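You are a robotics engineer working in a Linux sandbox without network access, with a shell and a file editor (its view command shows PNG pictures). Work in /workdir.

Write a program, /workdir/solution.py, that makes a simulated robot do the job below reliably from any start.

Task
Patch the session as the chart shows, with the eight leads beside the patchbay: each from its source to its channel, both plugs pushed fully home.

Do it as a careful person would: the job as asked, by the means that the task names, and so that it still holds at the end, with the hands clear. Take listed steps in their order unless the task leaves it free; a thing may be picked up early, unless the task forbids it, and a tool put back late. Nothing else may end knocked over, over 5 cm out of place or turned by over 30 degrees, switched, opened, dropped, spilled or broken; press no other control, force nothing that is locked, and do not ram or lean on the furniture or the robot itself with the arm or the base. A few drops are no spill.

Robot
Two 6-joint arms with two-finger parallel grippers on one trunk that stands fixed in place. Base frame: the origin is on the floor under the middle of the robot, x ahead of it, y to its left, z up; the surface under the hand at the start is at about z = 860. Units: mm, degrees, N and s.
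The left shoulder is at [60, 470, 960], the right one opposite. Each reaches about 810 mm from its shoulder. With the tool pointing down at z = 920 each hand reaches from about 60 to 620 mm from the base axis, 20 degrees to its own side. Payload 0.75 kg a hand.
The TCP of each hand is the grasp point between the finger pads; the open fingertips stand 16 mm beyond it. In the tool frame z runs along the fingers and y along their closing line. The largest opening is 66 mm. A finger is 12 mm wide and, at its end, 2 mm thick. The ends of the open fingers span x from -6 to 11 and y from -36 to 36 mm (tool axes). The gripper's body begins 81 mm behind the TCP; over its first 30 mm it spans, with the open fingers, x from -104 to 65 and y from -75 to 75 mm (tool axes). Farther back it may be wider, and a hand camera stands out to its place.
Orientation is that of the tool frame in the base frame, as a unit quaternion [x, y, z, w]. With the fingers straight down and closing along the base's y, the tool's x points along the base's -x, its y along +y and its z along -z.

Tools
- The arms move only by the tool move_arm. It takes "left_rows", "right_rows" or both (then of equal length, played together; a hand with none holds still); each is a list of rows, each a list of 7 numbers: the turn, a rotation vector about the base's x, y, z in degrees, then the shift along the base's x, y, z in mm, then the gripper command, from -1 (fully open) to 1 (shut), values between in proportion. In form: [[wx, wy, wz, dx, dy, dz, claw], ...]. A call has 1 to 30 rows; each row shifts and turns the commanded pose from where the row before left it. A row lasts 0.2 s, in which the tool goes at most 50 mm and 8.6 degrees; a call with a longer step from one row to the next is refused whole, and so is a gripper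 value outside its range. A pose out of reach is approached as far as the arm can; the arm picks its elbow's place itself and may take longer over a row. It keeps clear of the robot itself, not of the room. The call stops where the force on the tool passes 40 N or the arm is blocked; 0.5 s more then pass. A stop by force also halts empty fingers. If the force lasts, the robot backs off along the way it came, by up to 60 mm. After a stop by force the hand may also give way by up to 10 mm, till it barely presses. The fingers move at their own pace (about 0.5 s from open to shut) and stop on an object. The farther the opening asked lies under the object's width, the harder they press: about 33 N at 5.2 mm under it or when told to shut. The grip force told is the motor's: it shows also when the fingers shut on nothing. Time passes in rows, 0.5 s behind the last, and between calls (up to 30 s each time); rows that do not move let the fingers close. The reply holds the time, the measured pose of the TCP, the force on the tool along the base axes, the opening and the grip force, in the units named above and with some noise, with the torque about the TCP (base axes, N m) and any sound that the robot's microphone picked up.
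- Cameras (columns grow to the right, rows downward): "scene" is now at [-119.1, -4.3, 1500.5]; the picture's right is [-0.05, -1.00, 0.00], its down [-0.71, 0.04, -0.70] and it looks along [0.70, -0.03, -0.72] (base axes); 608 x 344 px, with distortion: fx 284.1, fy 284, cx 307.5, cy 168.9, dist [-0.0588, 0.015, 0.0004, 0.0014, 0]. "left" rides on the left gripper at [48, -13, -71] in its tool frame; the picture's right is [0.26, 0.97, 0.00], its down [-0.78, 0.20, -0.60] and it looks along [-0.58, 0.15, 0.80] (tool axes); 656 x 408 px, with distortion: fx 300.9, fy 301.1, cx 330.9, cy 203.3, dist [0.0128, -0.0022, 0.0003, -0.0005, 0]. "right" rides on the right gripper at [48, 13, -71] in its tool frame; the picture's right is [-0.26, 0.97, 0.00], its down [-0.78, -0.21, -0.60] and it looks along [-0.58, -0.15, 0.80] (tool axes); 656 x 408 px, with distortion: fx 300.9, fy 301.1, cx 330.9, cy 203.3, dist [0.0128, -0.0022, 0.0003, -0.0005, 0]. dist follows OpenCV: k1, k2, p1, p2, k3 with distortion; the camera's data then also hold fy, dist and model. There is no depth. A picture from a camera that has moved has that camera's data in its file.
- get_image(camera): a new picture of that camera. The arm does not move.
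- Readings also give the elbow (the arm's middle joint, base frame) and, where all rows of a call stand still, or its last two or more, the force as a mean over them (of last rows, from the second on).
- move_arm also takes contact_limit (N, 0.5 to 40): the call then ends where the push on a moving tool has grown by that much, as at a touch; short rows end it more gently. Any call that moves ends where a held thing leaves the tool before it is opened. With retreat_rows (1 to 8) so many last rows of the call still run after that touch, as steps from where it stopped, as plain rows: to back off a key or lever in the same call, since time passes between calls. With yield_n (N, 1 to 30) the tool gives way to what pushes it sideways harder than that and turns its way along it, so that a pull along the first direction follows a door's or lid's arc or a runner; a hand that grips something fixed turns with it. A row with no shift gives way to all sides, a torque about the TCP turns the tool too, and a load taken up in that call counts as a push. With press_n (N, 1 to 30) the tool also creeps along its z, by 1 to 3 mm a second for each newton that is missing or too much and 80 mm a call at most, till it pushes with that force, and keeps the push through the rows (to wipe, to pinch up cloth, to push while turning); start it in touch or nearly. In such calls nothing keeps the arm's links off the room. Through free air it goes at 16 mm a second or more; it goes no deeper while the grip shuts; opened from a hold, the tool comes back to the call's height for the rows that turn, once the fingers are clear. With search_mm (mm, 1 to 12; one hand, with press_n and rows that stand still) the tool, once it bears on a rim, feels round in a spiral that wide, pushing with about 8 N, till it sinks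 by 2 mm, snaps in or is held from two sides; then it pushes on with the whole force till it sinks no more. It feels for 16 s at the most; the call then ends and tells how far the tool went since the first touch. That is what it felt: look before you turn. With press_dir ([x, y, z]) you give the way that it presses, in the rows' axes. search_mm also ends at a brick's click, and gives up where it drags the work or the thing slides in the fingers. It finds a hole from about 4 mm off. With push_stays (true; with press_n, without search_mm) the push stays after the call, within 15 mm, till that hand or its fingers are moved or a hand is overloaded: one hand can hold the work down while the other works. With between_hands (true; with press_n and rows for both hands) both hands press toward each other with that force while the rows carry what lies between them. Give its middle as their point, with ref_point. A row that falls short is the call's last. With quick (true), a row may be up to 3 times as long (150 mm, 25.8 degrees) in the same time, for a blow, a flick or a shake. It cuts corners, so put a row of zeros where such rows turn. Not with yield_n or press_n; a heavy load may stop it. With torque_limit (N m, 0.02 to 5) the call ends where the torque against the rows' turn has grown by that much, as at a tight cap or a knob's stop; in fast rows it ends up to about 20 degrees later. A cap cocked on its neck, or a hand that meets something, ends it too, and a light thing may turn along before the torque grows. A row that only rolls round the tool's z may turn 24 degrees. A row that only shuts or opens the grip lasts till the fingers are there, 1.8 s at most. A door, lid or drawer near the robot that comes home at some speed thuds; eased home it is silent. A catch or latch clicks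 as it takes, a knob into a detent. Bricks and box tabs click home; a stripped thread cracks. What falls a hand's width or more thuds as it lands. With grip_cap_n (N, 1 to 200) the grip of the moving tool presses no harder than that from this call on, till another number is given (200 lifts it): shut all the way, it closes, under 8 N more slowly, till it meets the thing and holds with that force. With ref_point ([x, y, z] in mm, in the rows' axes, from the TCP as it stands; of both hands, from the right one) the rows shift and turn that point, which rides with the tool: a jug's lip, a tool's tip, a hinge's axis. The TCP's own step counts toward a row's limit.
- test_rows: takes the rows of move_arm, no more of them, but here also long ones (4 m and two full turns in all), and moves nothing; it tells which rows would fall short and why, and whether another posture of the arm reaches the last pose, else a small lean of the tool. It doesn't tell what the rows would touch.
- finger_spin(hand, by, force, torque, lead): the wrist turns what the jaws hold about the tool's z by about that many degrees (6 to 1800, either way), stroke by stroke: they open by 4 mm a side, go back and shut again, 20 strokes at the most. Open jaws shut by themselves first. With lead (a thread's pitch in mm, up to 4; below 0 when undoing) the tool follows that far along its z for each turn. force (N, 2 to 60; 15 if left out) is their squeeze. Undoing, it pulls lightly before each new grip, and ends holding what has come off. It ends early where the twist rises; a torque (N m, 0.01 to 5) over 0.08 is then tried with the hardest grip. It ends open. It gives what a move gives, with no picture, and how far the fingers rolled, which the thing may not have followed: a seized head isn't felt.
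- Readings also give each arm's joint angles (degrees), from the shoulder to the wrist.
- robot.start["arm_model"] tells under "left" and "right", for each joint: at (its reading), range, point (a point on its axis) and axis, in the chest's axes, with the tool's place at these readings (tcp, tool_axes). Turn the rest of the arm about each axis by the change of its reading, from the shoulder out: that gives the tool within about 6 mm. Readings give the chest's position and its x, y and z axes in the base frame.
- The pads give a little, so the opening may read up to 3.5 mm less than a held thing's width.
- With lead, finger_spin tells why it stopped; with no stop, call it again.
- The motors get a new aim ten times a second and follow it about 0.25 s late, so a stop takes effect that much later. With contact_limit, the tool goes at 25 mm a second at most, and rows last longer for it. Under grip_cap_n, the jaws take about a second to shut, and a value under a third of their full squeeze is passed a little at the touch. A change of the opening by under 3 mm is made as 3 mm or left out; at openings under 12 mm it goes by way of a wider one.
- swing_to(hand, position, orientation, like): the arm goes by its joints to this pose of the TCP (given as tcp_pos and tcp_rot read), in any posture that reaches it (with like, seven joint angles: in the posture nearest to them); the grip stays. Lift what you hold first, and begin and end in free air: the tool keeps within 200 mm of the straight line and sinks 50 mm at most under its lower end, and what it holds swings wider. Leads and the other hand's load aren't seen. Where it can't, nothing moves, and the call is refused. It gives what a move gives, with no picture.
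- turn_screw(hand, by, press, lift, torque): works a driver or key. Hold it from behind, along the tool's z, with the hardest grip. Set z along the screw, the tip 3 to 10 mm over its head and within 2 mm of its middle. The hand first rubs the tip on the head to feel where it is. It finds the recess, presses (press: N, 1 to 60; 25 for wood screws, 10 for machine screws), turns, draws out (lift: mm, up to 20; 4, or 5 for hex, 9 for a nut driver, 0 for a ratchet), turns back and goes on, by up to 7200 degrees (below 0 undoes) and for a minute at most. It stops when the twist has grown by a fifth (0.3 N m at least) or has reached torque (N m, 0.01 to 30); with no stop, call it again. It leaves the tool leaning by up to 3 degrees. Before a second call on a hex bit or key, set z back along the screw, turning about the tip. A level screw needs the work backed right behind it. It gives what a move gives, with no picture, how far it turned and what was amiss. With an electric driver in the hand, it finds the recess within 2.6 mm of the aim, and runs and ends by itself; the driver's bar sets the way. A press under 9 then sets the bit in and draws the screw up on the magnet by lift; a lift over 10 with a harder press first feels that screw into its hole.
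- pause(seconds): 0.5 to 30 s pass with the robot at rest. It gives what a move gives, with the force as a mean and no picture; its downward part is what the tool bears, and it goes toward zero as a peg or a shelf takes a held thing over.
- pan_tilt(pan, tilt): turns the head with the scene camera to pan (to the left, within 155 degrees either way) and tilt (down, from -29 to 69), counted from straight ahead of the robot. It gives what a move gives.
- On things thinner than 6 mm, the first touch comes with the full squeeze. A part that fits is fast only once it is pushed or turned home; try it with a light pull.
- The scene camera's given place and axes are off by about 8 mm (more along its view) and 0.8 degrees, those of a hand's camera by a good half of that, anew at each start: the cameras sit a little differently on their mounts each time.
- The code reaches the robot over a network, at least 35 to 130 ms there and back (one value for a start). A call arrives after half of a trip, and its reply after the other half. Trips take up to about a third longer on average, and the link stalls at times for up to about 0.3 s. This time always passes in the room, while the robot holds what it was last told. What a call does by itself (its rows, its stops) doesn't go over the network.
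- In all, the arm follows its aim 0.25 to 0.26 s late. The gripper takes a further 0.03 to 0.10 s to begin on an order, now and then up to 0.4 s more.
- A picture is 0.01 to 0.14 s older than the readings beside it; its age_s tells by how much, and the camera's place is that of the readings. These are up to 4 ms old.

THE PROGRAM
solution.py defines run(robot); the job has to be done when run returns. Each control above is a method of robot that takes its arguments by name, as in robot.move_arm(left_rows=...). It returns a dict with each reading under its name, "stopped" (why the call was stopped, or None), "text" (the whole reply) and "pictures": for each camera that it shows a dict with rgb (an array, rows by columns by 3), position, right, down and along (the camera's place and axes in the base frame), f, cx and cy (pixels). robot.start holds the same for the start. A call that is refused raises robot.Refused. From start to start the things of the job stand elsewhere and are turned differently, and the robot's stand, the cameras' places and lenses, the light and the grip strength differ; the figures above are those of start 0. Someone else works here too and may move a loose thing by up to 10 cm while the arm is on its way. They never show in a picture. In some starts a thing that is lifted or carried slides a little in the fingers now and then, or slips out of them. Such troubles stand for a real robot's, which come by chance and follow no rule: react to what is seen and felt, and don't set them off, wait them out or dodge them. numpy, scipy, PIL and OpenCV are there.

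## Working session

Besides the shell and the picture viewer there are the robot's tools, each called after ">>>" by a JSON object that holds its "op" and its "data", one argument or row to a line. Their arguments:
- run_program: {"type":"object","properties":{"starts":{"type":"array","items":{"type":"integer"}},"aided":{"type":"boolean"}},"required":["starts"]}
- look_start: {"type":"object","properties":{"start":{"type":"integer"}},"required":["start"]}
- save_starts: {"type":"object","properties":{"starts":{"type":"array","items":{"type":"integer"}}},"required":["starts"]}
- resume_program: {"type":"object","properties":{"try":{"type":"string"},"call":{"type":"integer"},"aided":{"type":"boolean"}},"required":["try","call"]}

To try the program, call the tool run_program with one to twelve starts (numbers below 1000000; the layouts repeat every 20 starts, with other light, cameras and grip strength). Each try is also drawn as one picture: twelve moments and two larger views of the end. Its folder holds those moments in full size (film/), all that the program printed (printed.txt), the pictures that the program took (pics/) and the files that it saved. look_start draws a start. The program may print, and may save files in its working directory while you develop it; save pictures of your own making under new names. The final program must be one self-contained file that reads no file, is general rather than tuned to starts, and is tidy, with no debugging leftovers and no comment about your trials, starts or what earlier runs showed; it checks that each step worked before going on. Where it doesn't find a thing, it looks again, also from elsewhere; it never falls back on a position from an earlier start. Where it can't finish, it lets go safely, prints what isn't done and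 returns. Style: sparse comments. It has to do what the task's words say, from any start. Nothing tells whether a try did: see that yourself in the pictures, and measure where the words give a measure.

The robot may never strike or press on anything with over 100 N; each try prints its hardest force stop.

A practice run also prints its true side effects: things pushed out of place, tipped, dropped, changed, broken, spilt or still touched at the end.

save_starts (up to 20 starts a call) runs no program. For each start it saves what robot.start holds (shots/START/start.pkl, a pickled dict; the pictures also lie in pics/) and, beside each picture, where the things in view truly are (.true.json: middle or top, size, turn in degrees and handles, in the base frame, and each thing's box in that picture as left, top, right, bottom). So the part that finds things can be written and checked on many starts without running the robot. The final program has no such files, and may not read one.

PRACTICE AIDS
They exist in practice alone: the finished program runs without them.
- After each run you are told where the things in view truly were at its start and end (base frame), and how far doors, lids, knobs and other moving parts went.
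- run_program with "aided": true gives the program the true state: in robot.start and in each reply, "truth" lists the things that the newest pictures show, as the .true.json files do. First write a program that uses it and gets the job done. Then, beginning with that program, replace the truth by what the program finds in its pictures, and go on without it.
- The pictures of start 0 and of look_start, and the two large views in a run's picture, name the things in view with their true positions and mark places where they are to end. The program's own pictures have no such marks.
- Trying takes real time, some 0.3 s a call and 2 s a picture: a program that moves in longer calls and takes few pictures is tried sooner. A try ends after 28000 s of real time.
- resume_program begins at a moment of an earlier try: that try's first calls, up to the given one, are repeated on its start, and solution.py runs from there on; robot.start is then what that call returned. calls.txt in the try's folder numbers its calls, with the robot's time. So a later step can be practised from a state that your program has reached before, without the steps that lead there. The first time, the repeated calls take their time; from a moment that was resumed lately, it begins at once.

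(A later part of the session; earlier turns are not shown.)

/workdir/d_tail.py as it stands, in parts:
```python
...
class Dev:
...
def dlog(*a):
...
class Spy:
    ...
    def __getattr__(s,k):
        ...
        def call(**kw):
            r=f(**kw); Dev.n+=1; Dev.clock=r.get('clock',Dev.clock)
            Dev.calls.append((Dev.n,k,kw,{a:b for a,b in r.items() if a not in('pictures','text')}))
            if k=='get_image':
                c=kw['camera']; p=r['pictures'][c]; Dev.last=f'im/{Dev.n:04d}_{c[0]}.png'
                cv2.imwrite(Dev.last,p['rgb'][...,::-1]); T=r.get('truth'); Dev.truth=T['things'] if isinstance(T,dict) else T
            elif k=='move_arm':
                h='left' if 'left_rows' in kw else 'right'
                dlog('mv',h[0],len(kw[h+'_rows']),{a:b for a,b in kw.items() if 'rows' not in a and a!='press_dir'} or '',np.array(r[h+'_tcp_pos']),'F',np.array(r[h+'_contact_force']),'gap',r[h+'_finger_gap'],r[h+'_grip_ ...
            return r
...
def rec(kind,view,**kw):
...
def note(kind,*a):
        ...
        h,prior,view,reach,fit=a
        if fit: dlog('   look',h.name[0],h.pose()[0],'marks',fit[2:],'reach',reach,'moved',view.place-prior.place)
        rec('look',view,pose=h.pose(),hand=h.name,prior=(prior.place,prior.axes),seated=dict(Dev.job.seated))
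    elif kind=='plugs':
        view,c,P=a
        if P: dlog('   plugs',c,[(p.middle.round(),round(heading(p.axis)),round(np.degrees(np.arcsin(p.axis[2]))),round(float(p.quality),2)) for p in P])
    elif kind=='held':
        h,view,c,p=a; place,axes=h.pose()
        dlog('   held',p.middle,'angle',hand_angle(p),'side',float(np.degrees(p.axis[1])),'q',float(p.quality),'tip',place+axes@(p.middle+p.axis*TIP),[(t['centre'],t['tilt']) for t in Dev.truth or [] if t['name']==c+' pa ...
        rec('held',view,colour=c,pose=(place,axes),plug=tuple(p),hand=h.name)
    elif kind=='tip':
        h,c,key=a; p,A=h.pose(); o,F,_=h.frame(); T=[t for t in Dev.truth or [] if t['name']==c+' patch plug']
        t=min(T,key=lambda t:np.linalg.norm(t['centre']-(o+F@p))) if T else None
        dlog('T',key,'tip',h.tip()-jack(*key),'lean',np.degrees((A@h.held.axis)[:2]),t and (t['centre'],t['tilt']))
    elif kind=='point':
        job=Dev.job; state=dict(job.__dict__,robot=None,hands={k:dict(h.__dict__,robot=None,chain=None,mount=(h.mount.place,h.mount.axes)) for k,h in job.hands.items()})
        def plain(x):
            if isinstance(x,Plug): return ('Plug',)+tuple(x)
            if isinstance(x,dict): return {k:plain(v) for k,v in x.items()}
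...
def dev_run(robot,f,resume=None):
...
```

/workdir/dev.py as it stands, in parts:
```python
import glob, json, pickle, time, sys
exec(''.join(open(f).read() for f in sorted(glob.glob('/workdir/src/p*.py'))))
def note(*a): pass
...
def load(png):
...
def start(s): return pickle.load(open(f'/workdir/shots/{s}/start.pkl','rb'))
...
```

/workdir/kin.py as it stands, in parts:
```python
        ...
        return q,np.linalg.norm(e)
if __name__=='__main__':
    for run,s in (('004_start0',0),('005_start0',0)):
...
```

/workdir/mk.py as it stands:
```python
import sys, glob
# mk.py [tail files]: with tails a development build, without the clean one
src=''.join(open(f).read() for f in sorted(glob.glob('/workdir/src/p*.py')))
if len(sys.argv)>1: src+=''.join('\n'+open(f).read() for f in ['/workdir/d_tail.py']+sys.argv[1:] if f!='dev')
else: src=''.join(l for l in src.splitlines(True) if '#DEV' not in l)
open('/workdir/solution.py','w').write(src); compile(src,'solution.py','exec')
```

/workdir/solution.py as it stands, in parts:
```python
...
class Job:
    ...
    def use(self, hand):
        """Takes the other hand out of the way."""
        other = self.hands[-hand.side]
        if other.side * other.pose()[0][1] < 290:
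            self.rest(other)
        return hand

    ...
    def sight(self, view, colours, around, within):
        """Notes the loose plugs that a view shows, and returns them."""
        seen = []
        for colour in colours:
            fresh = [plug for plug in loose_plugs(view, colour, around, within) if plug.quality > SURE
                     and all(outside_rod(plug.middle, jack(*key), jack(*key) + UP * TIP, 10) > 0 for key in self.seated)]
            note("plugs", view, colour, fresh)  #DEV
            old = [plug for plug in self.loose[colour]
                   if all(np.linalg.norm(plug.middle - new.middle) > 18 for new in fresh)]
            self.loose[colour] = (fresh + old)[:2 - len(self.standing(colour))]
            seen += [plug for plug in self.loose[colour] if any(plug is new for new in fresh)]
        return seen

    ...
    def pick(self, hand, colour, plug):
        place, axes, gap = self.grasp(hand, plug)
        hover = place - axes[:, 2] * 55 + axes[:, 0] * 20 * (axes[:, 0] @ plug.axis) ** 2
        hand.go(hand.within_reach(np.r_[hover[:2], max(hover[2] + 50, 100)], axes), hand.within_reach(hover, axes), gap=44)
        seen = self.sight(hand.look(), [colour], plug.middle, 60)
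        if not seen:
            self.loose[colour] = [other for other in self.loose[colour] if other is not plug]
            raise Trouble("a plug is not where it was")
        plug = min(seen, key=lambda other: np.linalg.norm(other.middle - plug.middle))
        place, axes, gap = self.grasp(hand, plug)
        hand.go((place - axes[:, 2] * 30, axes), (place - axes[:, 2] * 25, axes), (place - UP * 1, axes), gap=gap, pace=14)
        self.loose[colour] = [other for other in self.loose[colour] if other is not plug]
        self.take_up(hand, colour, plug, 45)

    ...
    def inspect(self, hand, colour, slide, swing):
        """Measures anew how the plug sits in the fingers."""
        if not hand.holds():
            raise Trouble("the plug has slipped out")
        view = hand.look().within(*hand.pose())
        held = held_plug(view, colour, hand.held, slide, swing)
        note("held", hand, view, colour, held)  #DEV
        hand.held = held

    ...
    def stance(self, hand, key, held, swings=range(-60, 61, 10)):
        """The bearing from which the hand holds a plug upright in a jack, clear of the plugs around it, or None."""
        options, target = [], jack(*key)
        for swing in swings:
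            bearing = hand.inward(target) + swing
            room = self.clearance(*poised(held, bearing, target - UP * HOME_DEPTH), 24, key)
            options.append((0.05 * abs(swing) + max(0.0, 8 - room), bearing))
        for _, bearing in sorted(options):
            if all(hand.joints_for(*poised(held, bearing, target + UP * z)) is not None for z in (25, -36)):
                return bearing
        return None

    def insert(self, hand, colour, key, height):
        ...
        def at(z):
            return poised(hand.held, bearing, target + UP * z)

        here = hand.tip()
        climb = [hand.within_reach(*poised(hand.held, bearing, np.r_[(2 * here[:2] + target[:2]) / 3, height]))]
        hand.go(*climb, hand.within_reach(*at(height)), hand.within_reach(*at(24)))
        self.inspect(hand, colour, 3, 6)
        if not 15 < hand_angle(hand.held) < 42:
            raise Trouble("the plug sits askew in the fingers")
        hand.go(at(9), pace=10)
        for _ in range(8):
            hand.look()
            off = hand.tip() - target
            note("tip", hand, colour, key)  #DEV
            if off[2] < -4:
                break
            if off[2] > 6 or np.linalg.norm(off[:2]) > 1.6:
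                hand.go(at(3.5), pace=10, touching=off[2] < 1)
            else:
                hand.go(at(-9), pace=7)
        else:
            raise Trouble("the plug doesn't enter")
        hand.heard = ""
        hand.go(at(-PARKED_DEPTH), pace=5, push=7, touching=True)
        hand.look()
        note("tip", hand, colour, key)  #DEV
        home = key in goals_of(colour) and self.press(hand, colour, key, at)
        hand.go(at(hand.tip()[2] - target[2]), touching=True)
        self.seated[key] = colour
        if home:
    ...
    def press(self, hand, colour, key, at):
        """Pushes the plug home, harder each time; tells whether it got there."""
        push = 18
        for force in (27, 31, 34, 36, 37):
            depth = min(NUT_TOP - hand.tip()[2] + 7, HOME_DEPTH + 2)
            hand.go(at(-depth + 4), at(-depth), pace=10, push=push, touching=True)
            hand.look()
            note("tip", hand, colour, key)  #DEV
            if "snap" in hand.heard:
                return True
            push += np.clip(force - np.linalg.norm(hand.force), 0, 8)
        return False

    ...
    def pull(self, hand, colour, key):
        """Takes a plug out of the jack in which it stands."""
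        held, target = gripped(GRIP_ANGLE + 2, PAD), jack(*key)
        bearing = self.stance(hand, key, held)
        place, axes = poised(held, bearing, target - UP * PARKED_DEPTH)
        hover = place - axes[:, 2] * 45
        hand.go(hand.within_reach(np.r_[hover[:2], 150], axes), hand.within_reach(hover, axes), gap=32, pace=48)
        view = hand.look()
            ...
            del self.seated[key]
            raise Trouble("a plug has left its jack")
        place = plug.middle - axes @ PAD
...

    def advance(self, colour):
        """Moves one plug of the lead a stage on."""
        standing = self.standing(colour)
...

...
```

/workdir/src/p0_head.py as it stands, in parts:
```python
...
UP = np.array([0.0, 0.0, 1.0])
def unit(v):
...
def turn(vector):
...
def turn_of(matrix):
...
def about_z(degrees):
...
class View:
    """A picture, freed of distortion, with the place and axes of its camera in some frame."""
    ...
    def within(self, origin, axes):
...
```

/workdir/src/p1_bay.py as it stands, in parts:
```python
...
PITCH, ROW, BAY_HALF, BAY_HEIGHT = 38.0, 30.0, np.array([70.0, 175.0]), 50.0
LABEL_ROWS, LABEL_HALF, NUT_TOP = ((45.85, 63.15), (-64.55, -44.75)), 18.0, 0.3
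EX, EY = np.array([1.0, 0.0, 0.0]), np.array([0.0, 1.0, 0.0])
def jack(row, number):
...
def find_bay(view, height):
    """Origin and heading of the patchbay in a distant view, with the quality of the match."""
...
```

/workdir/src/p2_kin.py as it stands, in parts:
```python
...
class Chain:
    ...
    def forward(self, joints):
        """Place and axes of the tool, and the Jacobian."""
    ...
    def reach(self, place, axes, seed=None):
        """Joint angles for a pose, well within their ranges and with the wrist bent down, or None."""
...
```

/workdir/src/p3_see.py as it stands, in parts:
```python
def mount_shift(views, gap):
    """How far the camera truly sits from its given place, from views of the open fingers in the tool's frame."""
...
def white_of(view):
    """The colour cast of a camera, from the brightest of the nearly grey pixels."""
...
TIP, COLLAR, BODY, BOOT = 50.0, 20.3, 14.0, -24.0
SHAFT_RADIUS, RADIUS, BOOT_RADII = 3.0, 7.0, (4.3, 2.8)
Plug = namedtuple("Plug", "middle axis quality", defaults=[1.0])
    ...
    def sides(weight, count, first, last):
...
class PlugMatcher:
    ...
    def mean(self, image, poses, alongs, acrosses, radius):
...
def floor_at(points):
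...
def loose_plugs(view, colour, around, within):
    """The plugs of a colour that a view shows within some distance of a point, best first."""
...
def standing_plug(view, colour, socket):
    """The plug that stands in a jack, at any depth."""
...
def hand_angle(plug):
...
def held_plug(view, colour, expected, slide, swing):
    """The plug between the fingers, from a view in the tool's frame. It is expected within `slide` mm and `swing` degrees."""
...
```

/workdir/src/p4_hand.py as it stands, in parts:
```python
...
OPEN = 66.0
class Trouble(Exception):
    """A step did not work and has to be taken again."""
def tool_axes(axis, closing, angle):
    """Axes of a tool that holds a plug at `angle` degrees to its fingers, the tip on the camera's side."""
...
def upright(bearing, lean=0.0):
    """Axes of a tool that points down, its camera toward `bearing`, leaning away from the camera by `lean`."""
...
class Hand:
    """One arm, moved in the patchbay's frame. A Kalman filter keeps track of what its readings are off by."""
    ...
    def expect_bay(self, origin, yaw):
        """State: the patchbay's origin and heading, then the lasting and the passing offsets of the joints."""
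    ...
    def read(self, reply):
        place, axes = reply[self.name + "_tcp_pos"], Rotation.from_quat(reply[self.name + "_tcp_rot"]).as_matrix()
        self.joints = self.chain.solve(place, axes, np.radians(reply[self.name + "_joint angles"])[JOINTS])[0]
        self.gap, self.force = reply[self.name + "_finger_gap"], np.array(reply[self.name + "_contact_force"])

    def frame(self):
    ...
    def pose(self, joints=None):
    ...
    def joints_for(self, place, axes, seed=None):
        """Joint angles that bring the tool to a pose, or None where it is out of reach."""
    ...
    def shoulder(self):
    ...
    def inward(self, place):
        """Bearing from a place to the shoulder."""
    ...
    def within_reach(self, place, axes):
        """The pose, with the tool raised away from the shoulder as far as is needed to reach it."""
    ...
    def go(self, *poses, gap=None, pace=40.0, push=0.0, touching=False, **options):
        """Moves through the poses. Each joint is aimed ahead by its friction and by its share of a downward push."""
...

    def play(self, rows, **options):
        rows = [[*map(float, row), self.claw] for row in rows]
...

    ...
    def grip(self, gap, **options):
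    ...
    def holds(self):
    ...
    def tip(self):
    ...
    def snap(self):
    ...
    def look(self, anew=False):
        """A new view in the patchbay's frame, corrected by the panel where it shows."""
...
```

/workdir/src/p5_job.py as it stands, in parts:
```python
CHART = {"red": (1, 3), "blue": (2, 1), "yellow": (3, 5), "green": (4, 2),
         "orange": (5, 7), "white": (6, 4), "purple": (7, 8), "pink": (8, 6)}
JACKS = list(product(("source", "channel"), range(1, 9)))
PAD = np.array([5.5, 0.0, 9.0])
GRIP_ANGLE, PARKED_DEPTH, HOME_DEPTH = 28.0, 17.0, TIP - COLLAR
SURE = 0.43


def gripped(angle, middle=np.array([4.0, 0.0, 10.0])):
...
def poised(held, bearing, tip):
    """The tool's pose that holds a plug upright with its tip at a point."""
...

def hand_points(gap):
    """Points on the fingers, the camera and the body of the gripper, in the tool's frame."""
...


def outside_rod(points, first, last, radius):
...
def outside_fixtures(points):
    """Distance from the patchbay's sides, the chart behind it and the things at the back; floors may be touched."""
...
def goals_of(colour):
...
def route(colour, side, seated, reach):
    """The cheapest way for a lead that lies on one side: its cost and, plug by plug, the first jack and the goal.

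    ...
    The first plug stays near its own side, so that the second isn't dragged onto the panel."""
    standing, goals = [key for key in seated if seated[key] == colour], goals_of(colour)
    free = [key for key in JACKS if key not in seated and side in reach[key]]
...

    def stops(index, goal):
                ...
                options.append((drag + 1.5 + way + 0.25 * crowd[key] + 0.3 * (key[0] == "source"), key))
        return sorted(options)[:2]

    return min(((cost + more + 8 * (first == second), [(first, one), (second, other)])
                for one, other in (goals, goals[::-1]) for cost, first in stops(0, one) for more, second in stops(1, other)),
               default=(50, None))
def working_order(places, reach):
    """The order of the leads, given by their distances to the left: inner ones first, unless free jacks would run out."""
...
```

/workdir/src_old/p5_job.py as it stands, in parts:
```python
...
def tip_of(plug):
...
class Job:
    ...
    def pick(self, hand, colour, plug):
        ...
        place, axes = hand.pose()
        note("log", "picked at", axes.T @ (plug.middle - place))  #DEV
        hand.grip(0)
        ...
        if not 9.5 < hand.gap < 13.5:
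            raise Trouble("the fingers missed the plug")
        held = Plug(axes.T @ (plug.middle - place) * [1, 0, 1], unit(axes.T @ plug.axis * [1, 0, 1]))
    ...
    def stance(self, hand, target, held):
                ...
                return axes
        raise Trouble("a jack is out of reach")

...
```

```bash
cd /workdir && cp src/p6_job.py src_old/p6_job_013.py && python3 - <<'E'
import re
p='src/p5_job.py'; s=open(p).read()
s=s.replace('''SURE = 0.43
''','''SPAN, SURE = 200.0, 0.43
''')
s=s.replace('''def hand_points(gap):''','''def wall_spots():
    """Places on the patchbay's front and cheeks, each with the bearing from which a plug is set against it."""
    spots = [(-BAY_HALF[0], y, 0) for y in range(-133, 134, 38)]
    for side in (1, -1):
        spots += [(x, side * BAY_HALF[1], -side * bearing) for x, bearing in ((0, 90), (-30, 90), (-54, 110))]
        spots += [(-BAY_HALF[0], side * 159, side * 20)]
    return spots


def pivoting(held, point, bearing, lean, goal):
    """Poses that swing a held plug to `goal` degrees from the fingers, its tip pressed against a wall at a point."""
    ahead, poses = about_z(bearing) @ EX, []
    for share in np.linspace(0, 1, 8):
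        now = lean * (1 - share ** 2)
        axes, plug = upright(bearing, now), gripped(now + (hand_angle(held) - lean) * (1 - share) + goal * share, held.middle)
        poses.append((point + ahead * (4 - 5 * share) - axes @ (tip_of(plug) - plug.axis * SHAFT_RADIUS), axes))
    return poses


def hand_points(gap):''')
s=s.replace('''        return sorted(options)[:2]

    return min(((cost + more + 8 * (first == second), [(first, one), (second, other)])
''','''        return sorted(options)[:4]

    def strain(first, second):
        return 8 * (first == second) + max(np.linalg.norm(spots[first] - spots[second]) - SPAN, 0) / 4

    return min(((cost + more + strain(first, second), [(first, one), (second, other)])
''')
open(p,'w').write(s)
E
cat > src/p6_job.py <<'E'


class Job:
    def __init__(self, robot):
        self.robot = robot
        self.hands = {1: Hand(robot, "left"), -1: Hand(robot, "right")}
        self.loose = {colour: [] for colour in CHART}
        self.seated, self.home, self.reach, self.sides = {}, set(), {}, {}

    def standing(self, colour):
        return [key for key in self.seated if self.seated[key] == colour]

    def forget(self, colour, plug):
        self.loose[colour] = [other for other in self.loose[colour] if other is not plug]

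    def clearance(self, place, axes, gap, but=None):
        """Distance of the hand from what it could hit, for one pose or many. The fingertips may slide along a wall."""
        points = place[..., None, :] + hand_points(gap) @ np.swapaxes(axes, -1, -2)
        rods = [(jack(*key), jack(*key) + UP * (height + 13 * (key not in self.home)), radius)
                for key in self.seated if key is not but for height, radius in ((28, RADIUS), (42, 4))]
        for plug in sum(self.loose.values(), []):
            if plug is not but and np.linalg.norm(place - plug.middle, axis=-1).min() < 120:
                rods += [(plug.middle - 10 * plug.axis, plug.middle + 15 * plug.axis, RADIUS), (plug.middle, tip_of(plug), 2)]
        rooms = np.min([outside_fixtures(points)] + [outside_rod(points, *rod) for rod in rods], 0)
        return (rooms + np.interp(hand_points(gap)[:, 2], (-30, 4), (0, 6))).min(-1)

    def nearest_hand(self, spot):
        return min(self.hands.values(), key=lambda hand: np.linalg.norm(hand.shoulder() - spot) - hand.side * spot[1])

    def use(self, hand):
        """Takes the other hand out of the way."""
        other = self.hands[-hand.side]
        if other.side * other.pose()[0][1] < 290:
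            self.rest(other)
        return hand

    def rest(self, hand):
        hand.rise(150)
        hand.go(hand.within_reach(np.array([-50, hand.side * 350, 170]), upright(hand.side * 140)), pace=48)

    def set_out(self):
        for hand in self.hands.values():
            hand.go((hand.shoulder() + about_z(-15 * hand.side) @ [210, 0, 150], upright(180)), gap=OPEN)
        origin, yaw, quality = find_bay(View(self.robot.get_image(camera="scene")["pictures"]["scene"]), 910)
        note("log", "bay", origin, yaw, quality)  #DEV
        for hand in self.hands.values():
            hand.expect_bay(origin, yaw)
            views = [hand.snap()]
            hand.go(hand.within_reach(np.array([-30, hand.side * 300, 130]), upright(180, -15)))
            views.append(hand.snap())
            shift = mount_shift([view.at(hand.mount.place, hand.mount.axes) for view in views], hand.gap)
            note("log", "mount", shift)  #DEV
            hand.mount_shift = shift
            hand.go(hand.within_reach(np.array([-20, hand.side * 160, 120]), upright(hand.side * 80, -10)))
            hand.white = hand.white + white_of(hand.look(anew=True))
            for distance in (275, 430):
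                self.survey(hand, np.array([10, hand.side * distance, -43]), CHART)
        self.reach = {key: {side for side, hand in self.hands.items() if self.stance(hand, key, gripped(GRIP_ANGLE - 2), (0,)) is not None}
                      for key in JACKS}

    def survey(self, hand, spot, colours, bearing=180):
        options = []
        for swing, lean in product(range(-120, 121, 30), (-15, 5)):
            axes = upright(bearing + swing, lean)
            place = spot - axes @ [-24, 0, 150]
            options.append((abs(swing) / 30 + (lean > 0) + max(25 - self.clearance(place, axes, OPEN), 0), place, axes))
        for _, place, axes in sorted(options, key=lambda option: option[0]):
            if hand.joints_for(place, axes) is not None:
                hand.go(*hand.over_cords(place, axes), (place, axes), gap=OPEN, pace=48)
                return self.sight(hand.look(), colours, spot, 170)
        return []

    def sight(self, view, colours, around, within):
        """Notes the loose plugs that a view shows, and returns them."""
        seen = []
        for colour in colours:
            fresh = [plug for plug in loose_plugs(view, colour, around, within) if plug.quality > SURE
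                     and all(outside_rod(plug.middle, jack(*key), jack(*key) + UP * TIP, 10) > 0 for key in self.seated)]
            note("plugs", view, colour, fresh)  #DEV
            old = [plug for plug in self.loose[colour]
                   if all(np.linalg.norm(plug.middle - new.middle) > 18 for new in fresh)]
            self.loose[colour] = (fresh + old)[:2 - len(self.standing(colour))]
            seen += [plug for plug in self.loose[colour] if any(plug is new for new in fresh)]
        return seen

    def find(self, colour):
        """The loose plugs of a lead, the inner one first. Where the lead has been handled, they are looked for anew."""
        known, standing = self.loose[colour], self.standing(colour)
        guess = known[0].middle if known else np.array([0, 240 * np.sign(self.sides[colour]), -43])
        spots = [np.array([x, y, 7 + floor_at([x, y])]) for x in (-50, 60) for y in range(-480, 481, 120) if x < 0 or abs(y) > 200]
        if standing:
            anchor = jack(*standing[0])
            away = (guess - anchor) * [1, 1, 0]
            guess = guess - unit(away) * max(np.linalg.norm(away) - 210, 0)
            spots = [spot for spot in spots if np.linalg.norm((spot - anchor)[:2]) < 300]
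        for spot in ([guess] + sorted(spots, key=lambda spot: np.linalg.norm(spot - guess))) * (len(known) < 2):
            hand = self.use(self.nearest_hand(spot))
            if self.survey(hand, spot, [colour], hand.side * 120):
                break
        else:
            self.loose[colour] = known if len(known) == 2 else []
        return sorted(self.loose[colour], key=lambda plug: abs(plug.middle[1]))

    def grasp(self, hand, plug):
        """The tool's pose and opening for a loose plug, chosen to keep clear of what is around it, or None."""
        level, options = unit(np.cross(plug.axis + 1e-3 * EX, UP)), []
        level = unit(np.cross(np.cross(plug.axis, level), plug.axis))
        for angle, roll, skew in product((28, 40, 55, 65, 73, 81, 90, 100, 110), range(-180, 180, 10), (0, -12, 12)):
            axes = tool_axes(plug.axis, turn(plug.axis * np.radians(roll)) @ level, angle)
            slant = np.degrees(np.arccos(np.clip(-axes[2, 2], -1, 1)))
            if slant < 50:
                cost = 0.06 * angle + 1.5 * (angle > 30) + (slant / 25) ** 2 + 4 * abs(axes[2, 1]) + 0.2 * abs(skew)
                options.append((cost, axes @ about_z(skew)))
        costs, axes = (np.array(part) for part in zip(*options))
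        choices = []
        for gap in (30, 22):
            corners = plug.middle + (hand_points(gap)[:8] - PAD) @ axes.swapaxes(1, 2)
            short = np.clip((floor_at(plug.middle) - corners[..., 2]).max(1), 0, None) / -axes[:, 2, 2]
            places = plug.middle - axes @ PAD - axes[..., 2] * short[:, None]
            room = np.min([self.clearance(places - axes[..., 2] * back, axes, gap, plug) for back in (0, 12, 30, 55)], 0)
            total = costs + 0.3 * (30 - gap) + np.clip(10 - room, 0, None) + 0.5 * short + 3 * np.clip(short - 4, 0, None)
            choices += [choice for choice in zip(total, room, places, axes, [gap] * len(axes)) if choice[1] > -2]
        for cost, room, place, axes, gap in sorted(choices, key=lambda choice: choice[0])[:300]:
            if all(hand.joints_for(place - axes[:, 2] * back, axes) is not None for back in (0, 30, 55)):
                note("log", "grasp", cost, room, gap, np.degrees(np.arccos([axes[:, 2] @ plug.axis, -axes[2, 2]])))  #DEV
                return place, axes, gap
        return None

    def pick(self, hand, colour, plug, grasp):
        for _ in range(2):
            place, axes, gap = grasp
            hover = hand.within_reach(place - axes[:, 2] * 55 + axes[:, 0] * 20 * (axes[:, 0] @ plug.axis) ** 2, axes)
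            wide = next((wide for wide in (OPEN, 50) if self.clearance(*hover, wide, plug) > 8), 36)
            above = hand.within_reach(np.r_[hover[0][:2], max(hover[0][2] + 40, 85)], axes)
            hand.go(*hand.over_cords(*above), above, hover, gap=wide)
            seen = self.sight(hand.look(), [colour], plug.middle, 70)
            if not seen:
                self.forget(colour, plug)
                raise Trouble("a plug is not where it was")
            before, plug = plug, min(seen, key=lambda other: np.linalg.norm(other.middle - plug.middle))
            grasp = self.grasp(hand, plug)
            if grasp is None:
                raise Trouble("a plug can't be gripped where it lies")
            if np.linalg.norm(plug.middle - before.middle) < 25 and np.linalg.norm(turn_of(grasp[1] @ axes.T)) < 0.45:
                break
        place, axes, gap = grasp
        self.forget(colour, plug)
        hand.go(*[(place - axes[:, 2] * back, axes) for back in (50, 42, 28, 22)], (place - UP * 1, axes), gap=gap, pace=14)
        self.take_up(hand, colour, plug, 40 if floor_at(plug.middle) else 85)

    def take_up(self, hand, colour, plug, height):
        place, axes = hand.pose()
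        note("log", "picked at", axes.T @ (plug.middle - place))  #DEV
        hand.grip(0)
        if not hand.holds():
            raise Trouble("the fingers missed the plug")
        hand.held = Plug(axes.T @ (plug.middle - place) * [1, 0, 1], unit(axes.T @ plug.axis * [1, 0, 1]))
        way = -plug.axis if plug.axis[2] < -0.95 else unit(UP - axes[:, 2])
        hand.go(*[hand.within_reach(place + way * rise, axes) for rise in (20, max(40, height - place[2]))], touching=True, pace=25)
        self.inspect(hand, colour, 4, 8)

    def inspect(self, hand, colour, slide, swing):
        """Measures anew how the plug sits in the fingers, if need be against another background."""
        for attempt in range(3):
            if not hand.holds():
                raise Trouble("the plug has slipped out")
            view = hand.look().within(*hand.pose())
            held = held_plug(view, colour, hand.held, slide, swing)
            if held.quality < 0.4:
                held = max([held] + [held_plug(view, colour, gripped(angle), 7, 20) for angle in (20, 60, 100)], key=lambda plug: plug.quality)
            note("held", hand, view, colour, held)  #DEV
            if held.quality > 0.33:
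                hand.held = held
                return
            place, axes = hand.pose()
            hand.go(hand.within_reach(place + [-10, hand.side * 15, 15], axes))
        self.lay_down(hand, colour)
        raise Trouble("the plug can't be seen in the fingers")

    def lay_down(self, hand, colour):
        """Puts the held plug on the desk beside the patchbay."""
        axes = upright(hand.side * 120, -10)
        place = np.array([-10, hand.side * 245, 22 - BAY_HEIGHT + max(-(axes @ tip_of(hand.held))[2] - 15, 0)])
        hand.rise(90)
        hand.go(hand.within_reach(np.r_[place[:2], 90], axes), hand.within_reach(place, axes))
        hand.grip(30)
        hand.held, self.loose[colour] = None, [Plug(place, EX)]
        hand.rise(70)

    def straighten(self, hand, colour, key, goal):
        """Swings the plug toward the line of the fingers, by its tip against a side of the patchbay."""
        held, anchors, options = hand.held, [jack(*key) + UP * 50 for key in self.standing(colour)], []
        leans = {max(hand_angle(held) + dip - 90, 0): dip for dip in (0, 10, 20, 30)}
        for (x, y, bearing), z, lean in product(wall_spots(), (-36, -24), leans):
            poses = pivoting(held, np.array([x, y, z]), bearing, lean, goal)
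            place, axes = poses[0]
            room = self.clearance(*map(np.array, zip(*poses)), 12).min()
            boot = place + axes @ (held.middle + held.axis * (BOOT - 12))
            cost = ((30 - leans[lean]) / 12) ** 2 + 0.6 * max(7 - room, 0) + 0.08 * (z + 36) + 0.5 * (bearing % 90 > 0)
            cost += np.linalg.norm(place - hand.pose()[0]) / 100 + np.linalg.norm(place - jack(*key)) / 200
            cost += sum(max(np.linalg.norm(boot - anchor) - 225, 0) / 8 for anchor in anchors) if anchors else 2 * (abs(bearing) < 45)
            options.append((cost, room, leans[lean], poses, about_z(bearing) @ -EX))
        for cost, room, dip, poses, out in sorted(options, key=lambda option: option[0]):
            (place, axes), (last, last_axes) = poses[0], poses[-1]
            before = [(place + out * 22 + UP * 60, axes), (place + out * 20 + UP * 10, axes), (place + out * 18, axes)]
            after = [(last, last_axes), (last, last_axes), (last + out * 12 + UP * 5, last_axes), (last + out * 14 + UP * 45, last_axes)]
            if all(hand.joints_for(*pose) is not None for pose in before[:1] + poses[::3] + after[-1:]):
                break
        else:
            self.lay_down(hand, colour)
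            raise Trouble("the patchbay's sides are out of reach")
        note("log", "pivot", cost, room, dip, place + axes @ tip_of(held), goal)  #DEV
        hand.go(*before)
        hand.go(*poses, pace=10, grip_cap_n=10)
        hand.held = gripped(goal, held.middle)
        hand.go(*after, touching=True, pace=25, grip_cap_n=200)
        self.inspect(hand, colour, 4, 12)

    def stance(self, hand, key, held, swings=range(-60, 61, 10)):
        """The bearing from which the hand holds a plug upright in a jack, clear of the plugs around it, or None."""
        options, target = [], jack(*key)
        for swing in swings:
            bearing = hand.inward(target) + swing
            room = self.clearance(*poised(held, bearing, target - UP * HOME_DEPTH), 24, key)
            options.append((0.05 * abs(swing) + max(0.0, 10 - room), bearing))
        for _, bearing in sorted(options):
            if all(hand.joints_for(*poised(held, bearing, target + UP * z)) is not None for z in (25, -36)):
                return bearing
        return None

    def carry(self, hand, target, bearing):
        """Takes the held plug to a point over the panel, no higher than the plugs on the way ask."""
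        here = hand.tip()
        crowded = any(outside_rod(jack(*key), here * [1, 1, 0], target * [1, 1, 0], 55) < 0 for key in self.seated)
        height = 75 if crowded else 25
        place, axes = hand.pose()
        poses = [(place + UP * (height - 10 - here[2]), axes)] * bool(here[2] < height - 15)
        poses += [poised(hand.held, bearing, np.r_[target[:2], z]) for z in (height, target[2])]
        hand.go(*[hand.within_reach(*pose) for pose in poses])

    def insert(self, hand, colour, key):
        target, bearing = jack(*key), self.stance(hand, key, hand.held)
        if bearing is None:
            self.reach[key] = self.reach[key] - {hand.side}
            raise Trouble("a jack is out of reach")

        def at(z):
            return poised(hand.held, bearing, target + UP * z)

        self.carry(hand, target + UP * 24, bearing)
        self.inspect(hand, colour, 3, 6)
        if not 10 < hand_angle(hand.held) < 42:
            raise Trouble("the plug sits askew in the fingers")
        hand.go(at(9), pace=10)
        for _ in range(9):
            held = held_plug(hand.look().within(*hand.pose()), colour, hand.held, 2, 4)
            note("log", "   refit", tip_of(held) - tip_of(hand.held), held.quality, hand.marks)  #DEV
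            if held.quality > 0.33 and np.linalg.norm(tip_of(held) - tip_of(hand.held)) > 1.8:
                hand.held = held
            off = hand.tip() - target
            note("tip", hand, colour, key)  #DEV
            if off[2] < -4 and np.linalg.norm(off[:2]) < 4:
                break
            if off[2] > 6 or np.linalg.norm(off[:2]) > 1.6:
                hand.go(at(3.5), pace=10, touching=off[2] < 1)
            else:
                hand.go(at(-9), pace=7)
        else:
            raise Trouble("the plug doesn't enter")
        hand.heard = ""
        hand.go(at(-PARKED_DEPTH), pace=5, push=7, touching=True)
        hand.look()
        note("tip", hand, colour, key)  #DEV
        home = key in goals_of(colour) and self.press(hand, colour, key, at)
        hand.go(at(hand.tip()[2] - target[2]), touching=True)
        self.seated[key] = colour
        if home:
            self.home.add(key)
        self.let_go(hand, colour, key)

    def press(self, hand, colour, key, at):
        """Pushes the plug home, harder each time; tells whether it got there."""
        push = 18
        for force in (27, 31, 34, 36, 37):
            depth = min(NUT_TOP - hand.tip()[2] + 7, HOME_DEPTH + 2)
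            try:
                hand.go(at(-depth + 4), at(-depth), pace=10, push=push, touching=True)
                push += np.clip(force - np.linalg.norm(hand.force), 0, 8)
            except Trouble:
                push -= 3
            hand.look()
            note("tip", hand, colour, key)  #DEV
            if "snap" in hand.heard:
                return True
        return False

    def let_go(self, hand, colour, key):
        hand.grip(24)
        hand.held = None
        place, axes = hand.pose()
        hand.go((place - axes[:, 2] * 20, axes), hand.within_reach(place - axes[:, 2] * 50, axes), pace=30)
        view = hand.look()
        plug = standing_plug(view, colour, jack(*key))
        note("standing", view, colour, key, plug)  #DEV

    def pull(self, hand, colour, key):
        """Takes a plug out of the jack in which it stands."""
        held, target = gripped(GRIP_ANGLE + 2, PAD), jack(*key)
        bearing = self.stance(hand, key, held)
        if bearing is None:
            self.reach[key] = self.reach[key] - {hand.side}
            raise Trouble("a jack is out of reach")
        place, axes = poised(held, bearing, target - UP * PARKED_DEPTH)
        hover = hand.within_reach(place - axes[:, 2] * 45, axes)
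        above = hand.within_reach(np.r_[hover[0][:2], 140], axes)
        hand.go(*hand.over_cords(*above), above, hover, gap=30, pace=48)
        view = hand.look()
        plug = standing_plug(view, colour, target)
        note("standing", view, colour, key, plug)  #DEV
        if plug.quality < 0.2:
            del self.seated[key]
            raise Trouble("a plug has left its jack")
        place = plug.middle - axes @ PAD
        hand.go((place - axes[:, 2] * 22, axes), (place, axes), pace=14)
        del self.seated[key]
        self.home.discard(key)
        self.take_up(hand, colour, plug, 0)

    def tow(self, colour):
        """Draws a lead onto the desk by its standing plug, so that the loose one comes to lie in the open."""
        key = self.standing(colour)[0]
        hand = self.use(min((self.hands[side] for side in self.reach[key]), key=lambda hand: -hand.side * self.sides[colour]))
        self.pull(hand, colour, key)
        way = [np.r_[jack(*key)[:2], 190], (-20, hand.side * 300, 190), (-20, hand.side * 420, 90), (-10, hand.side * 400, 10)]
        hand.go(*[hand.within_reach(*poised(hand.held, hand.inward(np.array(tip)), np.array(tip))) for tip in way], pace=25)
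        self.sides[colour], self.loose[colour] = hand.side * 300, []
        self.inspect(hand, colour, 4, 10)

    def place(self, hand, colour):
        """Sets the held plug into the next jack of the lead's route."""
        way = route(colour, hand.side, self.seated, self.reach)[1]
        note("log", "route", way)  #DEV
        key = way and way[len(self.standing(colour))][0]
        goal = GRIP_ANGLE - 2
        for _ in range(3 * bool(key and key not in self.seated)):
            if not 12 < hand_angle(hand.held) < 37:
                self.straighten(hand, colour, key, goal)
            if 12 < hand_angle(hand.held) < 37 and np.linalg.norm(hand.held.middle - PAD) < 11:
                return self.insert(hand, colour, key)
            goal -= np.clip(hand_angle(hand.held) - GRIP_ANGLE, 0, 6)
        self.lay_down(hand, colour)
        raise Trouble("the plug has to be gripped anew")

    def shift(self, colour):
        """Takes a plug that stands loosely on to its goal."""
        standing = self.standing(colour)
        moves = [(sum(np.linalg.norm(jack(*goal) - jack(*other)) > SPAN for other in standing if other != key),
                  len(self.reach[key] & self.reach[goal]), np.linalg.norm(jack(*key) - jack(*goal)), key, goal)
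                 for key in standing for goal in goals_of(colour)
                 if key not in self.home and (goal == key or goal not in self.seated) and self.reach[key] & self.reach[goal]]
        if not moves:
            raise Trouble("a goal is taken or out of reach")
        key, goal = min(moves)[3:]
        hand = self.use(min((self.hands[side] for side in self.reach[key] & self.reach[goal]),
                            key=lambda hand: np.linalg.norm(hand.shoulder() - jack(*goal))))
        self.pull(hand, colour, key)
        self.insert(hand, colour, goal)

    def advance(self, colour):
        """Moves one plug of the lead a stage on."""
        standing = self.standing(colour)
        for hand in self.hands.values():
            if hand.held:
                return self.place(hand, colour)
        if len(standing) == 2:
            return self.shift(colour)
        for plug in self.find(colour):
            hand = self.nearest_hand(plug.middle)
            way, grasp = route(colour, hand.side, self.seated, self.reach)[1], self.grasp(hand, plug)
            if way is None or way[len(standing)][0] in self.seated:
                return self.shift(colour)
            if grasp:
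                return self.pick(self.use(hand), colour, plug, grasp)
        if not standing:
            raise Trouble("no plug of the lead can be gripped")
        self.tow(colour)

    def recover(self):
        for hand in self.hands.values():
            try:
                if not (hand.held and hand.holds()):
                    hand.held = None
                    if hand.gap < 20:
                        hand.grip(26, grip_cap_n=200)
                hand.rise(90)
            except Trouble:
                pass

    def patch(self, colour):
        for _ in range(20):
            if self.home.issuperset(goals_of(colour)):
                return
            try:
                self.advance(colour)
            except Trouble as trouble:
                note("log", "TROUBLE", trouble)  #DEV
                self.recover()
            note("point", colour, self.seated, self.home)  #DEV

    def plan(self):
        self.sides = {colour: np.mean([plug.middle[1] for plug in plugs]) for colour, plugs in self.loose.items() if plugs}
        self.order = working_order(self.sides, self.reach)
        note("log", "order", self.order, {side: [key[0][0] + str(key[1]) for key in JACKS if side in self.reach[key]] for side in (1, -1)})  #DEV
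E
python3 - <<'E'
p='/workdir/src/p4_hand.py'; s=open(p).read()
s=s.replace('''    def play(self, rows, **options):''','''    def rise(self, height):
        """Backs out along the fingers and goes up to a height, unless the tool is there already."""
        place, axes = self.pose()
        if place[2] < height - 10:
            back = place + (UP if self.held else -axes[:, 2]) * min(25, height - place[2])
            self.go(self.within_reach(back, axes), self.within_reach(np.r_[back[:2], height], axes))

    def over_cords(self, place, axes):
        """Poses on the way to another that keep the empty hand above the cords on the panel."""
        here, here_axes = self.pose()
        over = [abs(end[1]) < BAY_HALF[1] + 15 for end in (here, place)]
        if not any(over) and here[1] * place[1] > 0 or np.linalg.norm((here - place)[:2]) < 30:
            return []
        return [self.within_reach(np.r_[end[:2], 150], turned) for end, turned, needed in
                ((here, here_axes, over[0] or not over[1]), (place, axes, over[1] or not over[0])) if needed and end[2] < 135]

    def play(self, rows, **options):''')
open(p,'w').write(s)
p='/workdir/d_tail.py'; s=open(p).read()
s=s.replace('''    elif kind=='tip':''','''    elif kind=='standing':
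        view,c,key,p=a; o,F,_=Dev.job.hands[1 if Dev.last[-5]=='l' else -1].frame(); T=[t for t in Dev.truth or [] if t['name']==c+' patch plug']
        t=min(T,key=lambda t:np.linalg.norm(t['centre']-(o+F@jack(*key)))) if T else None
        dlog('   standing',c,key,p.middle-jack(*key)-UP*COLLAR,np.degrees(p.axis[:2]),'q',float(p.quality),t and (t['centre'],t['tilt']))
        rec('standing',view,colour=c,key=key,plug=tuple(p))
    elif kind=='tip':''')
s=s.replace('''[(t['centre'],t['tilt']) for t in Dev.truth or [] if t['name']==c+' patch plug'])''','''[((h.frame()[1].T@(t['centre']-h.frame()[0])).round().astype(int).tolist(),t['tilt']) for t in Dev.truth or [] if t['name']==c+' patch plug'])''')
open(p,'w').write(s)
E
cat > e.py <<'E'
def exp(job):
    Dev.most=5
    job.set_out(); job.plan(); note('point')
    for colour in job.order[:2]: job.patch(colour)
    print(job.seated,job.home)
def run(robot): dev_run(robot,exp)
E
python3 mk.py e.py; cat t20.py
```

```text
from dev import *
bays=pickle.load(open('bays.pkl','rb'))
class Rb:
    def __init__(s,st): s.start=st
sh=lambda k:k[0][0].upper()+str(k[1])
for s in range(20):
    job=Job(Rb(start(s))); o,yaw,_,_=bays[s]
    for h in job.hands.values(): h.expect_bay(o,yaw)
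    reach={key:{side for side,hand in job.hands.items() if job.stance(hand,key,gripped(GRIP_ANGLE-2),(0,)) is not None} for key in JACKS}
    places=dict(red=250,orange=320,yellow=390,purple=460,blue=-220,white=-290,green=-360,pink=-430)
    t=time.time(); order=working_order(places,reach); t=time.time()-t; seated={}; out=[]
    for c in order:
        cost,way=route(c,np.sign(places[c]),seated,reach); seated.update({k:c for k in goals_of(c)})
        out.append(c[:3]+':'+','.join(sh(a) if a==b else sh(a)+'>'+sh(b) for a,b in way))
    print(s,'%.1f'%t,' '.join(out))
```

```bash
cd /workdir && cat > mock.py <<'E'
import sys, pickle, glob, time, traceback
exec(''.join(open(f).read() for f in sorted(glob.glob('/workdir/src/p*.py'))))
np.set_printoptions(precision=1, suppress=True, linewidth=220)
bays=pickle.load(open('/workdir/bays.pkl','rb'))
VERB=False
class W: pass
def note(kind,*a):
    if kind=='log' and (VERB or a[0]=='TROUBLE') and a[0]!='   refit': print('   ',round(W.clock),*[round(x,2) if isinstance(x,float) else x for x in a])
    if kind=='log' and a[0]=='pivot': W.dips.append((a[3],round(a[2])))
    if kind=='log' and a[0]=='grasp': W.ang=round(a[4][0])
    if kind=='path':
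        h,path=a; c=[W.job.clearance(*h.pose(q),min(h.gap,30)) for q in path]
        if min(c)<-3: print('    tight',round(W.clock),traceback.extract_stack()[-3].name,np.array(c).round(),h.pose(path[int(np.argmin(c))])[0])
class Mock:
    class Refused(Exception): pass
    def __init__(s,k,rng,slip):
        s.start=pickle.load(open(f'/workdir/shots/{k}/start.pkl','rb')); s.rng=rng; s.slip=slip
        s.o,s.yaw=bays[k][:2]; s.F=about_z(s.yaw); s.st=dict(s.start); s.hold={'left':None,'right':None}
        s.plugs={}
        for side,cols in ((1,('red','orange','yellow','purple')),(-1,('blue','white','green','pink'))):
            for i,c in enumerate(cols):
                x=rng.uniform(-60,55); ax=about_z(rng.uniform(-18,18))@-EX
                s.plugs[c]=[[np.array([x,side*(208+75*i+36*j),-43.]),ax,None] for j in (0,1)]
    def reply(s,**kw): return {**s.st,'stopped':None,'heard':'',**kw}
    def get_image(s,camera): return s.reply(pictures=s.start['pictures'])
    def move_arm(s,grip_cap_n=None,**kw):
        (k,rows),=kw.items(); n=k[:-5]; h=W.job.hands[1 if n=='left' else -1]; heard=''; stopped=None
        assert 1<=len(rows)<=30
        W.clock+=.5+.2*len(rows); W.calls+=1
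        for r in rows: assert np.linalg.norm(r[:3])<=8.6 and np.linalg.norm(r[3:6])<=50 and abs(r[6])<=1
        if np.any(np.array(rows)[:,:6]): q=s.path[-1]
        else: q=h.joints
        p,A,_=h.chain.forward(q); s.st[n+'_tcp_pos']=p; s.st[n+'_tcp_rot']=Rotation.from_matrix(A).as_quat(); s.st[n+'_joint angles']=np.degrees(np.insert(q,2,0))
        p,A=h.pose(q); gap=(1-rows[-1][6])*33
        if gap<5 and not s.hold[n]:
            for c in s.plugs:
                for pl in s.plugs[c]:
                    if np.linalg.norm(A.T@(pl[0]-p)-PAD)<12: s.hold[n]=[c,pl,A.T@(pl[0]-p)*[1,0,1],unit(A.T@pl[1]*[1,0,1])]
        H=s.hold[n]
        if H:
            c,pl=H[:2]
            if grip_cap_n==10:
                o=max(np.degrees(np.arcsin(np.clip(0,0,1))),0); H[3]=gripped(s.rng.normal(29,5)).axis
            was=pl[0][2]; pl[0],pl[1]=p+A@H[2],A@H[3]; tip=pl[0]+pl[1]*TIP
            pl[2]=next((key for key in JACKS if np.linalg.norm((tip-jack(*key))[:2])<3 and tip[2]<-3),None)
            if pl[2] and tip[2]<-26: heard='snap'; pl[0]=jack(*pl[2])+UP*COLLAR
            other=[x for x in s.plugs[c] if x is not pl][0]; d=(other[0]-pl[0])*[1,1,0]
            if not other[2] and np.linalg.norm(d)>215:
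                other[0]=pl[0]+unit(d)*215; other[0][2]=7+floor_at(other[0]); other[1]=unit(d)
                if 160<abs(other[0][1])<183 and abs(other[0][0])<80: other[0][1:]=np.sign(other[0][1])*183,-43
            if other[2] and np.linalg.norm(other[0]-pl[0])>265: print('    taut',round(W.clock),c,other[2],pl[0])
            lost=not pl[2] and len(rows)>5 and s.rng.random()<s.slip
            if gap>15 or lost:
                s.hold[n]=None
                if lost: stopped='slip'
                if not pl[2]: pl[0]=np.r_[pl[0][:2],7+floor_at(pl[0])]; pl[1]=about_z(s.rng.uniform(0,360))@EX
            else: gap=12
        s.st[n+'_finger_gap']=gap
        return s.reply(heard=heard,stopped=stopped)
_path=Hand.path
def path(h,*a): h.robot.path=_path(h,*a); return h.robot.path
Hand.path=path
class FV:
    def __init__(s,h): s.h=h
    def within(s,*a): return s
    def at(s,*a): return s
def look(h,anew=False): h.marks=30; W.clock+=.5; return FV(h)
Hand.look=Hand.snap=look
def find_bay(*a): return W.r.o,W.r.yaw,.8
def mount_shift(*a): return np.zeros(3)
def white_of(v): return 0
def loose_plugs(v,c,around,within): return [Plug(p[0].copy(),p[1].copy(),.55) for p in W.r.plugs[c] if not p[2] and np.linalg.norm((p[0]-around)[:2])<min(within,130)]
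def held_plug(v,c,*a): H=W.r.hold[v.h.name]; return Plug(H[2],H[3],.5) if H else Plug(PAD,UP,.1)
def standing_plug(v,c,t):
    for p in W.r.plugs[c]:
        if p[2] and np.allclose(jack(*p[2]),t): return Plug(p[0].copy(),-UP,.5)
    return Plug(t,-UP,.05)
def one(k,seed=0,slip=0):
    W.clock=0; W.calls=0; W.dips=[]; W.r=Mock(k,np.random.default_rng(seed+k),slip); job=W.job=Job(W.r); t=time.time()
    if hasattr(job,'work'): job.work()
    else:
        job.set_out(); job.plan()
        for c in job.order: job.patch(c)
    ok=all({p[2] for p in W.r.plugs[c]}==set(goals_of(c)) for c in CHART)
    print(k,'OK' if ok else 'FAIL',len(job.home),'clock',round(W.clock),'calls',W.calls,'cpu',round(time.time()-t),W.dips,flush=True)
if __name__=='__main__':
    VERB='v' in sys.argv; slip=.03 if 's' in sys.argv else 0
    for k in [int(a) for a in sys.argv[1:] if a.isdigit()]: one(k,0,slip)
E
python3 mock.py v 0 2>&1 | cut -c1-220 | head -120
```

```text
<string>:915: RuntimeWarning: invalid value encountered in arccos
    4 bay [371.3  38.  910. ] 4.0 0.8
    7 mount [0. 0. 0.]
    19 mount [0. 0. 0.]
    28 order ('blue', 'red', 'white', 'green', 'orange', 'pink', 'yellow', 'purple') {1: ['s1', 's2', 's3', 's4', 's5', 's6', 's7', 'c1', 'c2', 'c3', 'c4', 'c5', 'c6', 'c7', 'c8'], -1: ['s4', 's5', 's6', 's7', 's8', 'c3'
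    28 grasp 9.2 11.26 30 [90. 10.]
    31 grasp 9.2 11.26 30 [90. 10.]
    33 picked at [ 5.5  0.2 10.9]
    36 route [(('channel', 6), ('channel', 1)), (('channel', 3), ('source', 2))]
    36 pivot 1.2 15.78 30 [   0.  -168.4  -37.5] 26.0
    61 grasp 6.9 11.49 30 [90. nan]
    64 grasp 6.9 11.49 30 [90. nan]
    66 picked at [5.5 0.  8. ]
    68 route [(('channel', 6), ('channel', 1)), (('channel', 3), ('source', 2))]
    68 pivot 1.88 13.26 30 [   0.  -168.4  -37.5] 26.0
    100 picked at [5.5 0.  9. ]
    118 picked at [5.5 0.  9. ]
    134 grasp 10.41 14.0 30 [100.   14.1]
    137 grasp 10.41 14.0 30 [100.   14.1]
    139 picked at [ 5.3 -0.2 11.8]
    142 route [(('source', 1), ('source', 1)), (('channel', 3), ('channel', 3))]
    142 pivot 4.42 2.45 30 [-56.3 168.8 -37.5] 26.0
    tight 146 straighten [-2. -3.  2.  3.  4.  6.  5. 11. 15. 20. 20. 18.] [-39.6 214.6  -0. ]
    169 grasp 8.09 16.0 30 [100.  10.]
    172 grasp 8.09 16.0 30 [100.  10.]
    174 picked at [ 5.3 -0.   8.9]
    176 route [(('source', 1), ('source', 1)), (('channel', 3), ('channel', 3))]
    176 pivot 2.62 8.67 30 [-63.4  57.  -37.5] 26.0
    203 grasp 6.88 13.83 30 [81.  9.]
    209 grasp 6.88 13.83 30 [81.  9.]
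    211 picked at [5.7 0.  8.8]
    214 route [(('source', 6), ('source', 6)), (('channel', 4), ('channel', 4))]
    214 pivot 1.76 18.29 30 [   0.  -168.4  -37.5] 26.0
    240 grasp 6.88 16.0 30 [81.  9.]
    243 grasp 6.88 16.0 30 [81.  9.]
    245 picked at [ 5.7 -0.   8.8]
    247 route [(('source', 6), ('source', 6)), (('channel', 4), ('channel', 4))]
    247 pivot 1.87 18.29 30 [   0.  -168.4  -37.5] 26.0
    275 grasp 6.88 14.03 30 [81.  9.]
    279 grasp 6.88 14.03 30 [81.  9.]
    281 picked at [5.7 0.  8.8]
    284 route [(('channel', 7), ('channel', 2)), (('source', 4), ('source', 4))]
    284 pivot 2.23 18.29 30 [   0.  -168.4  -37.5] 26.0
    308 grasp 6.88 16.0 30 [81.  9.]
    311 grasp 6.88 16.0 30 [81.  9.]
    312 picked at [ 5.7 -0.   8.8]
    315 route [(('channel', 7), ('channel', 2)), (('source', 4), ('source', 4))]
    315 pivot 2.07 11.22 30 [   0.  -168.4  -37.5] 26.0
    350 picked at [5.5 0.  9. ]
    367 grasp 6.88 15.06 30 [81.  9.]
    370 grasp 6.88 15.06 30 [81.  9.]
    371 picked at [ 5.7 -0.   8.8]
    374 route [(('source', 5), ('source', 5)), (('channel', 7), ('channel', 7))]
    374 pivot 3.6 8.24 20 [-30.  168.2 -25. ] 26.0
    402 grasp 12.54 10.88 30 [110.  20.]
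    405 grasp 12.54 10.88 30 [110.  20.]
    407 picked at [ 5.2  0.1 10.9]
    409 route [(('source', 5), ('source', 5)), (('channel', 7), ('channel', 7))]
    409 pivot 6.25 6.57 10 [-63.  -57.  -36.5] 26.0
    434 grasp 6.88 14.79 30 [81.  9.]
    440 grasp 6.88 14.79 30 [81.  9.]
    442 picked at [5.7 0.  8.8]
    444 route [(('source', 8), ('source', 8)), (('channel', 6), ('channel', 6))]
    444 pivot 2.72 14.0 30 [   0.  -168.4  -37.5] 26.0
    471 grasp 6.88 16.0 30 [81.  9.]
    474 grasp 6.88 16.0 30 [81.  9.]
    475 picked at [ 5.7 -0.   8.8]
    478 route [(('source', 8), ('source', 8)), (('channel', 6), ('channel', 6))]
    478 pivot 2.17 13.75 30 [ -30.  -168.4  -37.5] 26.0
    504 grasp 6.88 14.35 30 [81.  9.]
    510 grasp 6.88 14.35 30 [81.  9.]
    512 picked at [ 5.7 -0.   8.8]
    515 route [(('source', 3), ('source', 3)), (('channel', 5), ('channel', 5))]
    515 pivot 4.02 8.6 20 [  0.  168.2 -25. ] 26.0
    542 grasp 6.88 16.0 30 [81.  9.]
    544 grasp 6.88 16.0 30 [81.  9.]
    546 picked at [5.7 0.  8.8]
    548 route [(('source', 3), ('source', 3)), (('channel', 5), ('channel', 5))]
    548 pivot 3.49 8.6 20 [  0.  168.2 -25. ] 26.0
    575 grasp 6.88 15.15 30 [81.  9.]
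    579 grasp 6.88 15.15 30 [81.  9.]
    581 picked at [ 5.7 -0.   8.8]
    583 route [(('source', 7), ('source', 7)), (('channel', 8), ('channel', 8))]
    583 pivot 5.43 8.6 20 [  0.  168.2 -25. ] 26.0
    611 grasp 12.97 6.22 30 [81.  13.4]
    613 grasp 12.97 6.22 30 [81.  13.4]
    615 picked at [ 5.6 -0.2 11.7]
    617 route [(('source', 7), ('source', 7)), (('channel', 8), ('channel', 8))]
    617 pivot 4.38 7.92 20 [-63.2  19.  -25. ] 26.0
0 OK 16 clock 643 calls 336 cpu 12 [(30, 16), (30, 13), (30, 2), (30, 9), (30, 18), (30, 18), (30, 18), (30, 11), (20, 8), (10, 7), (30, 14), (30, 14), (20, 9), (20, 9), (20, 9), (20, 8)]
```

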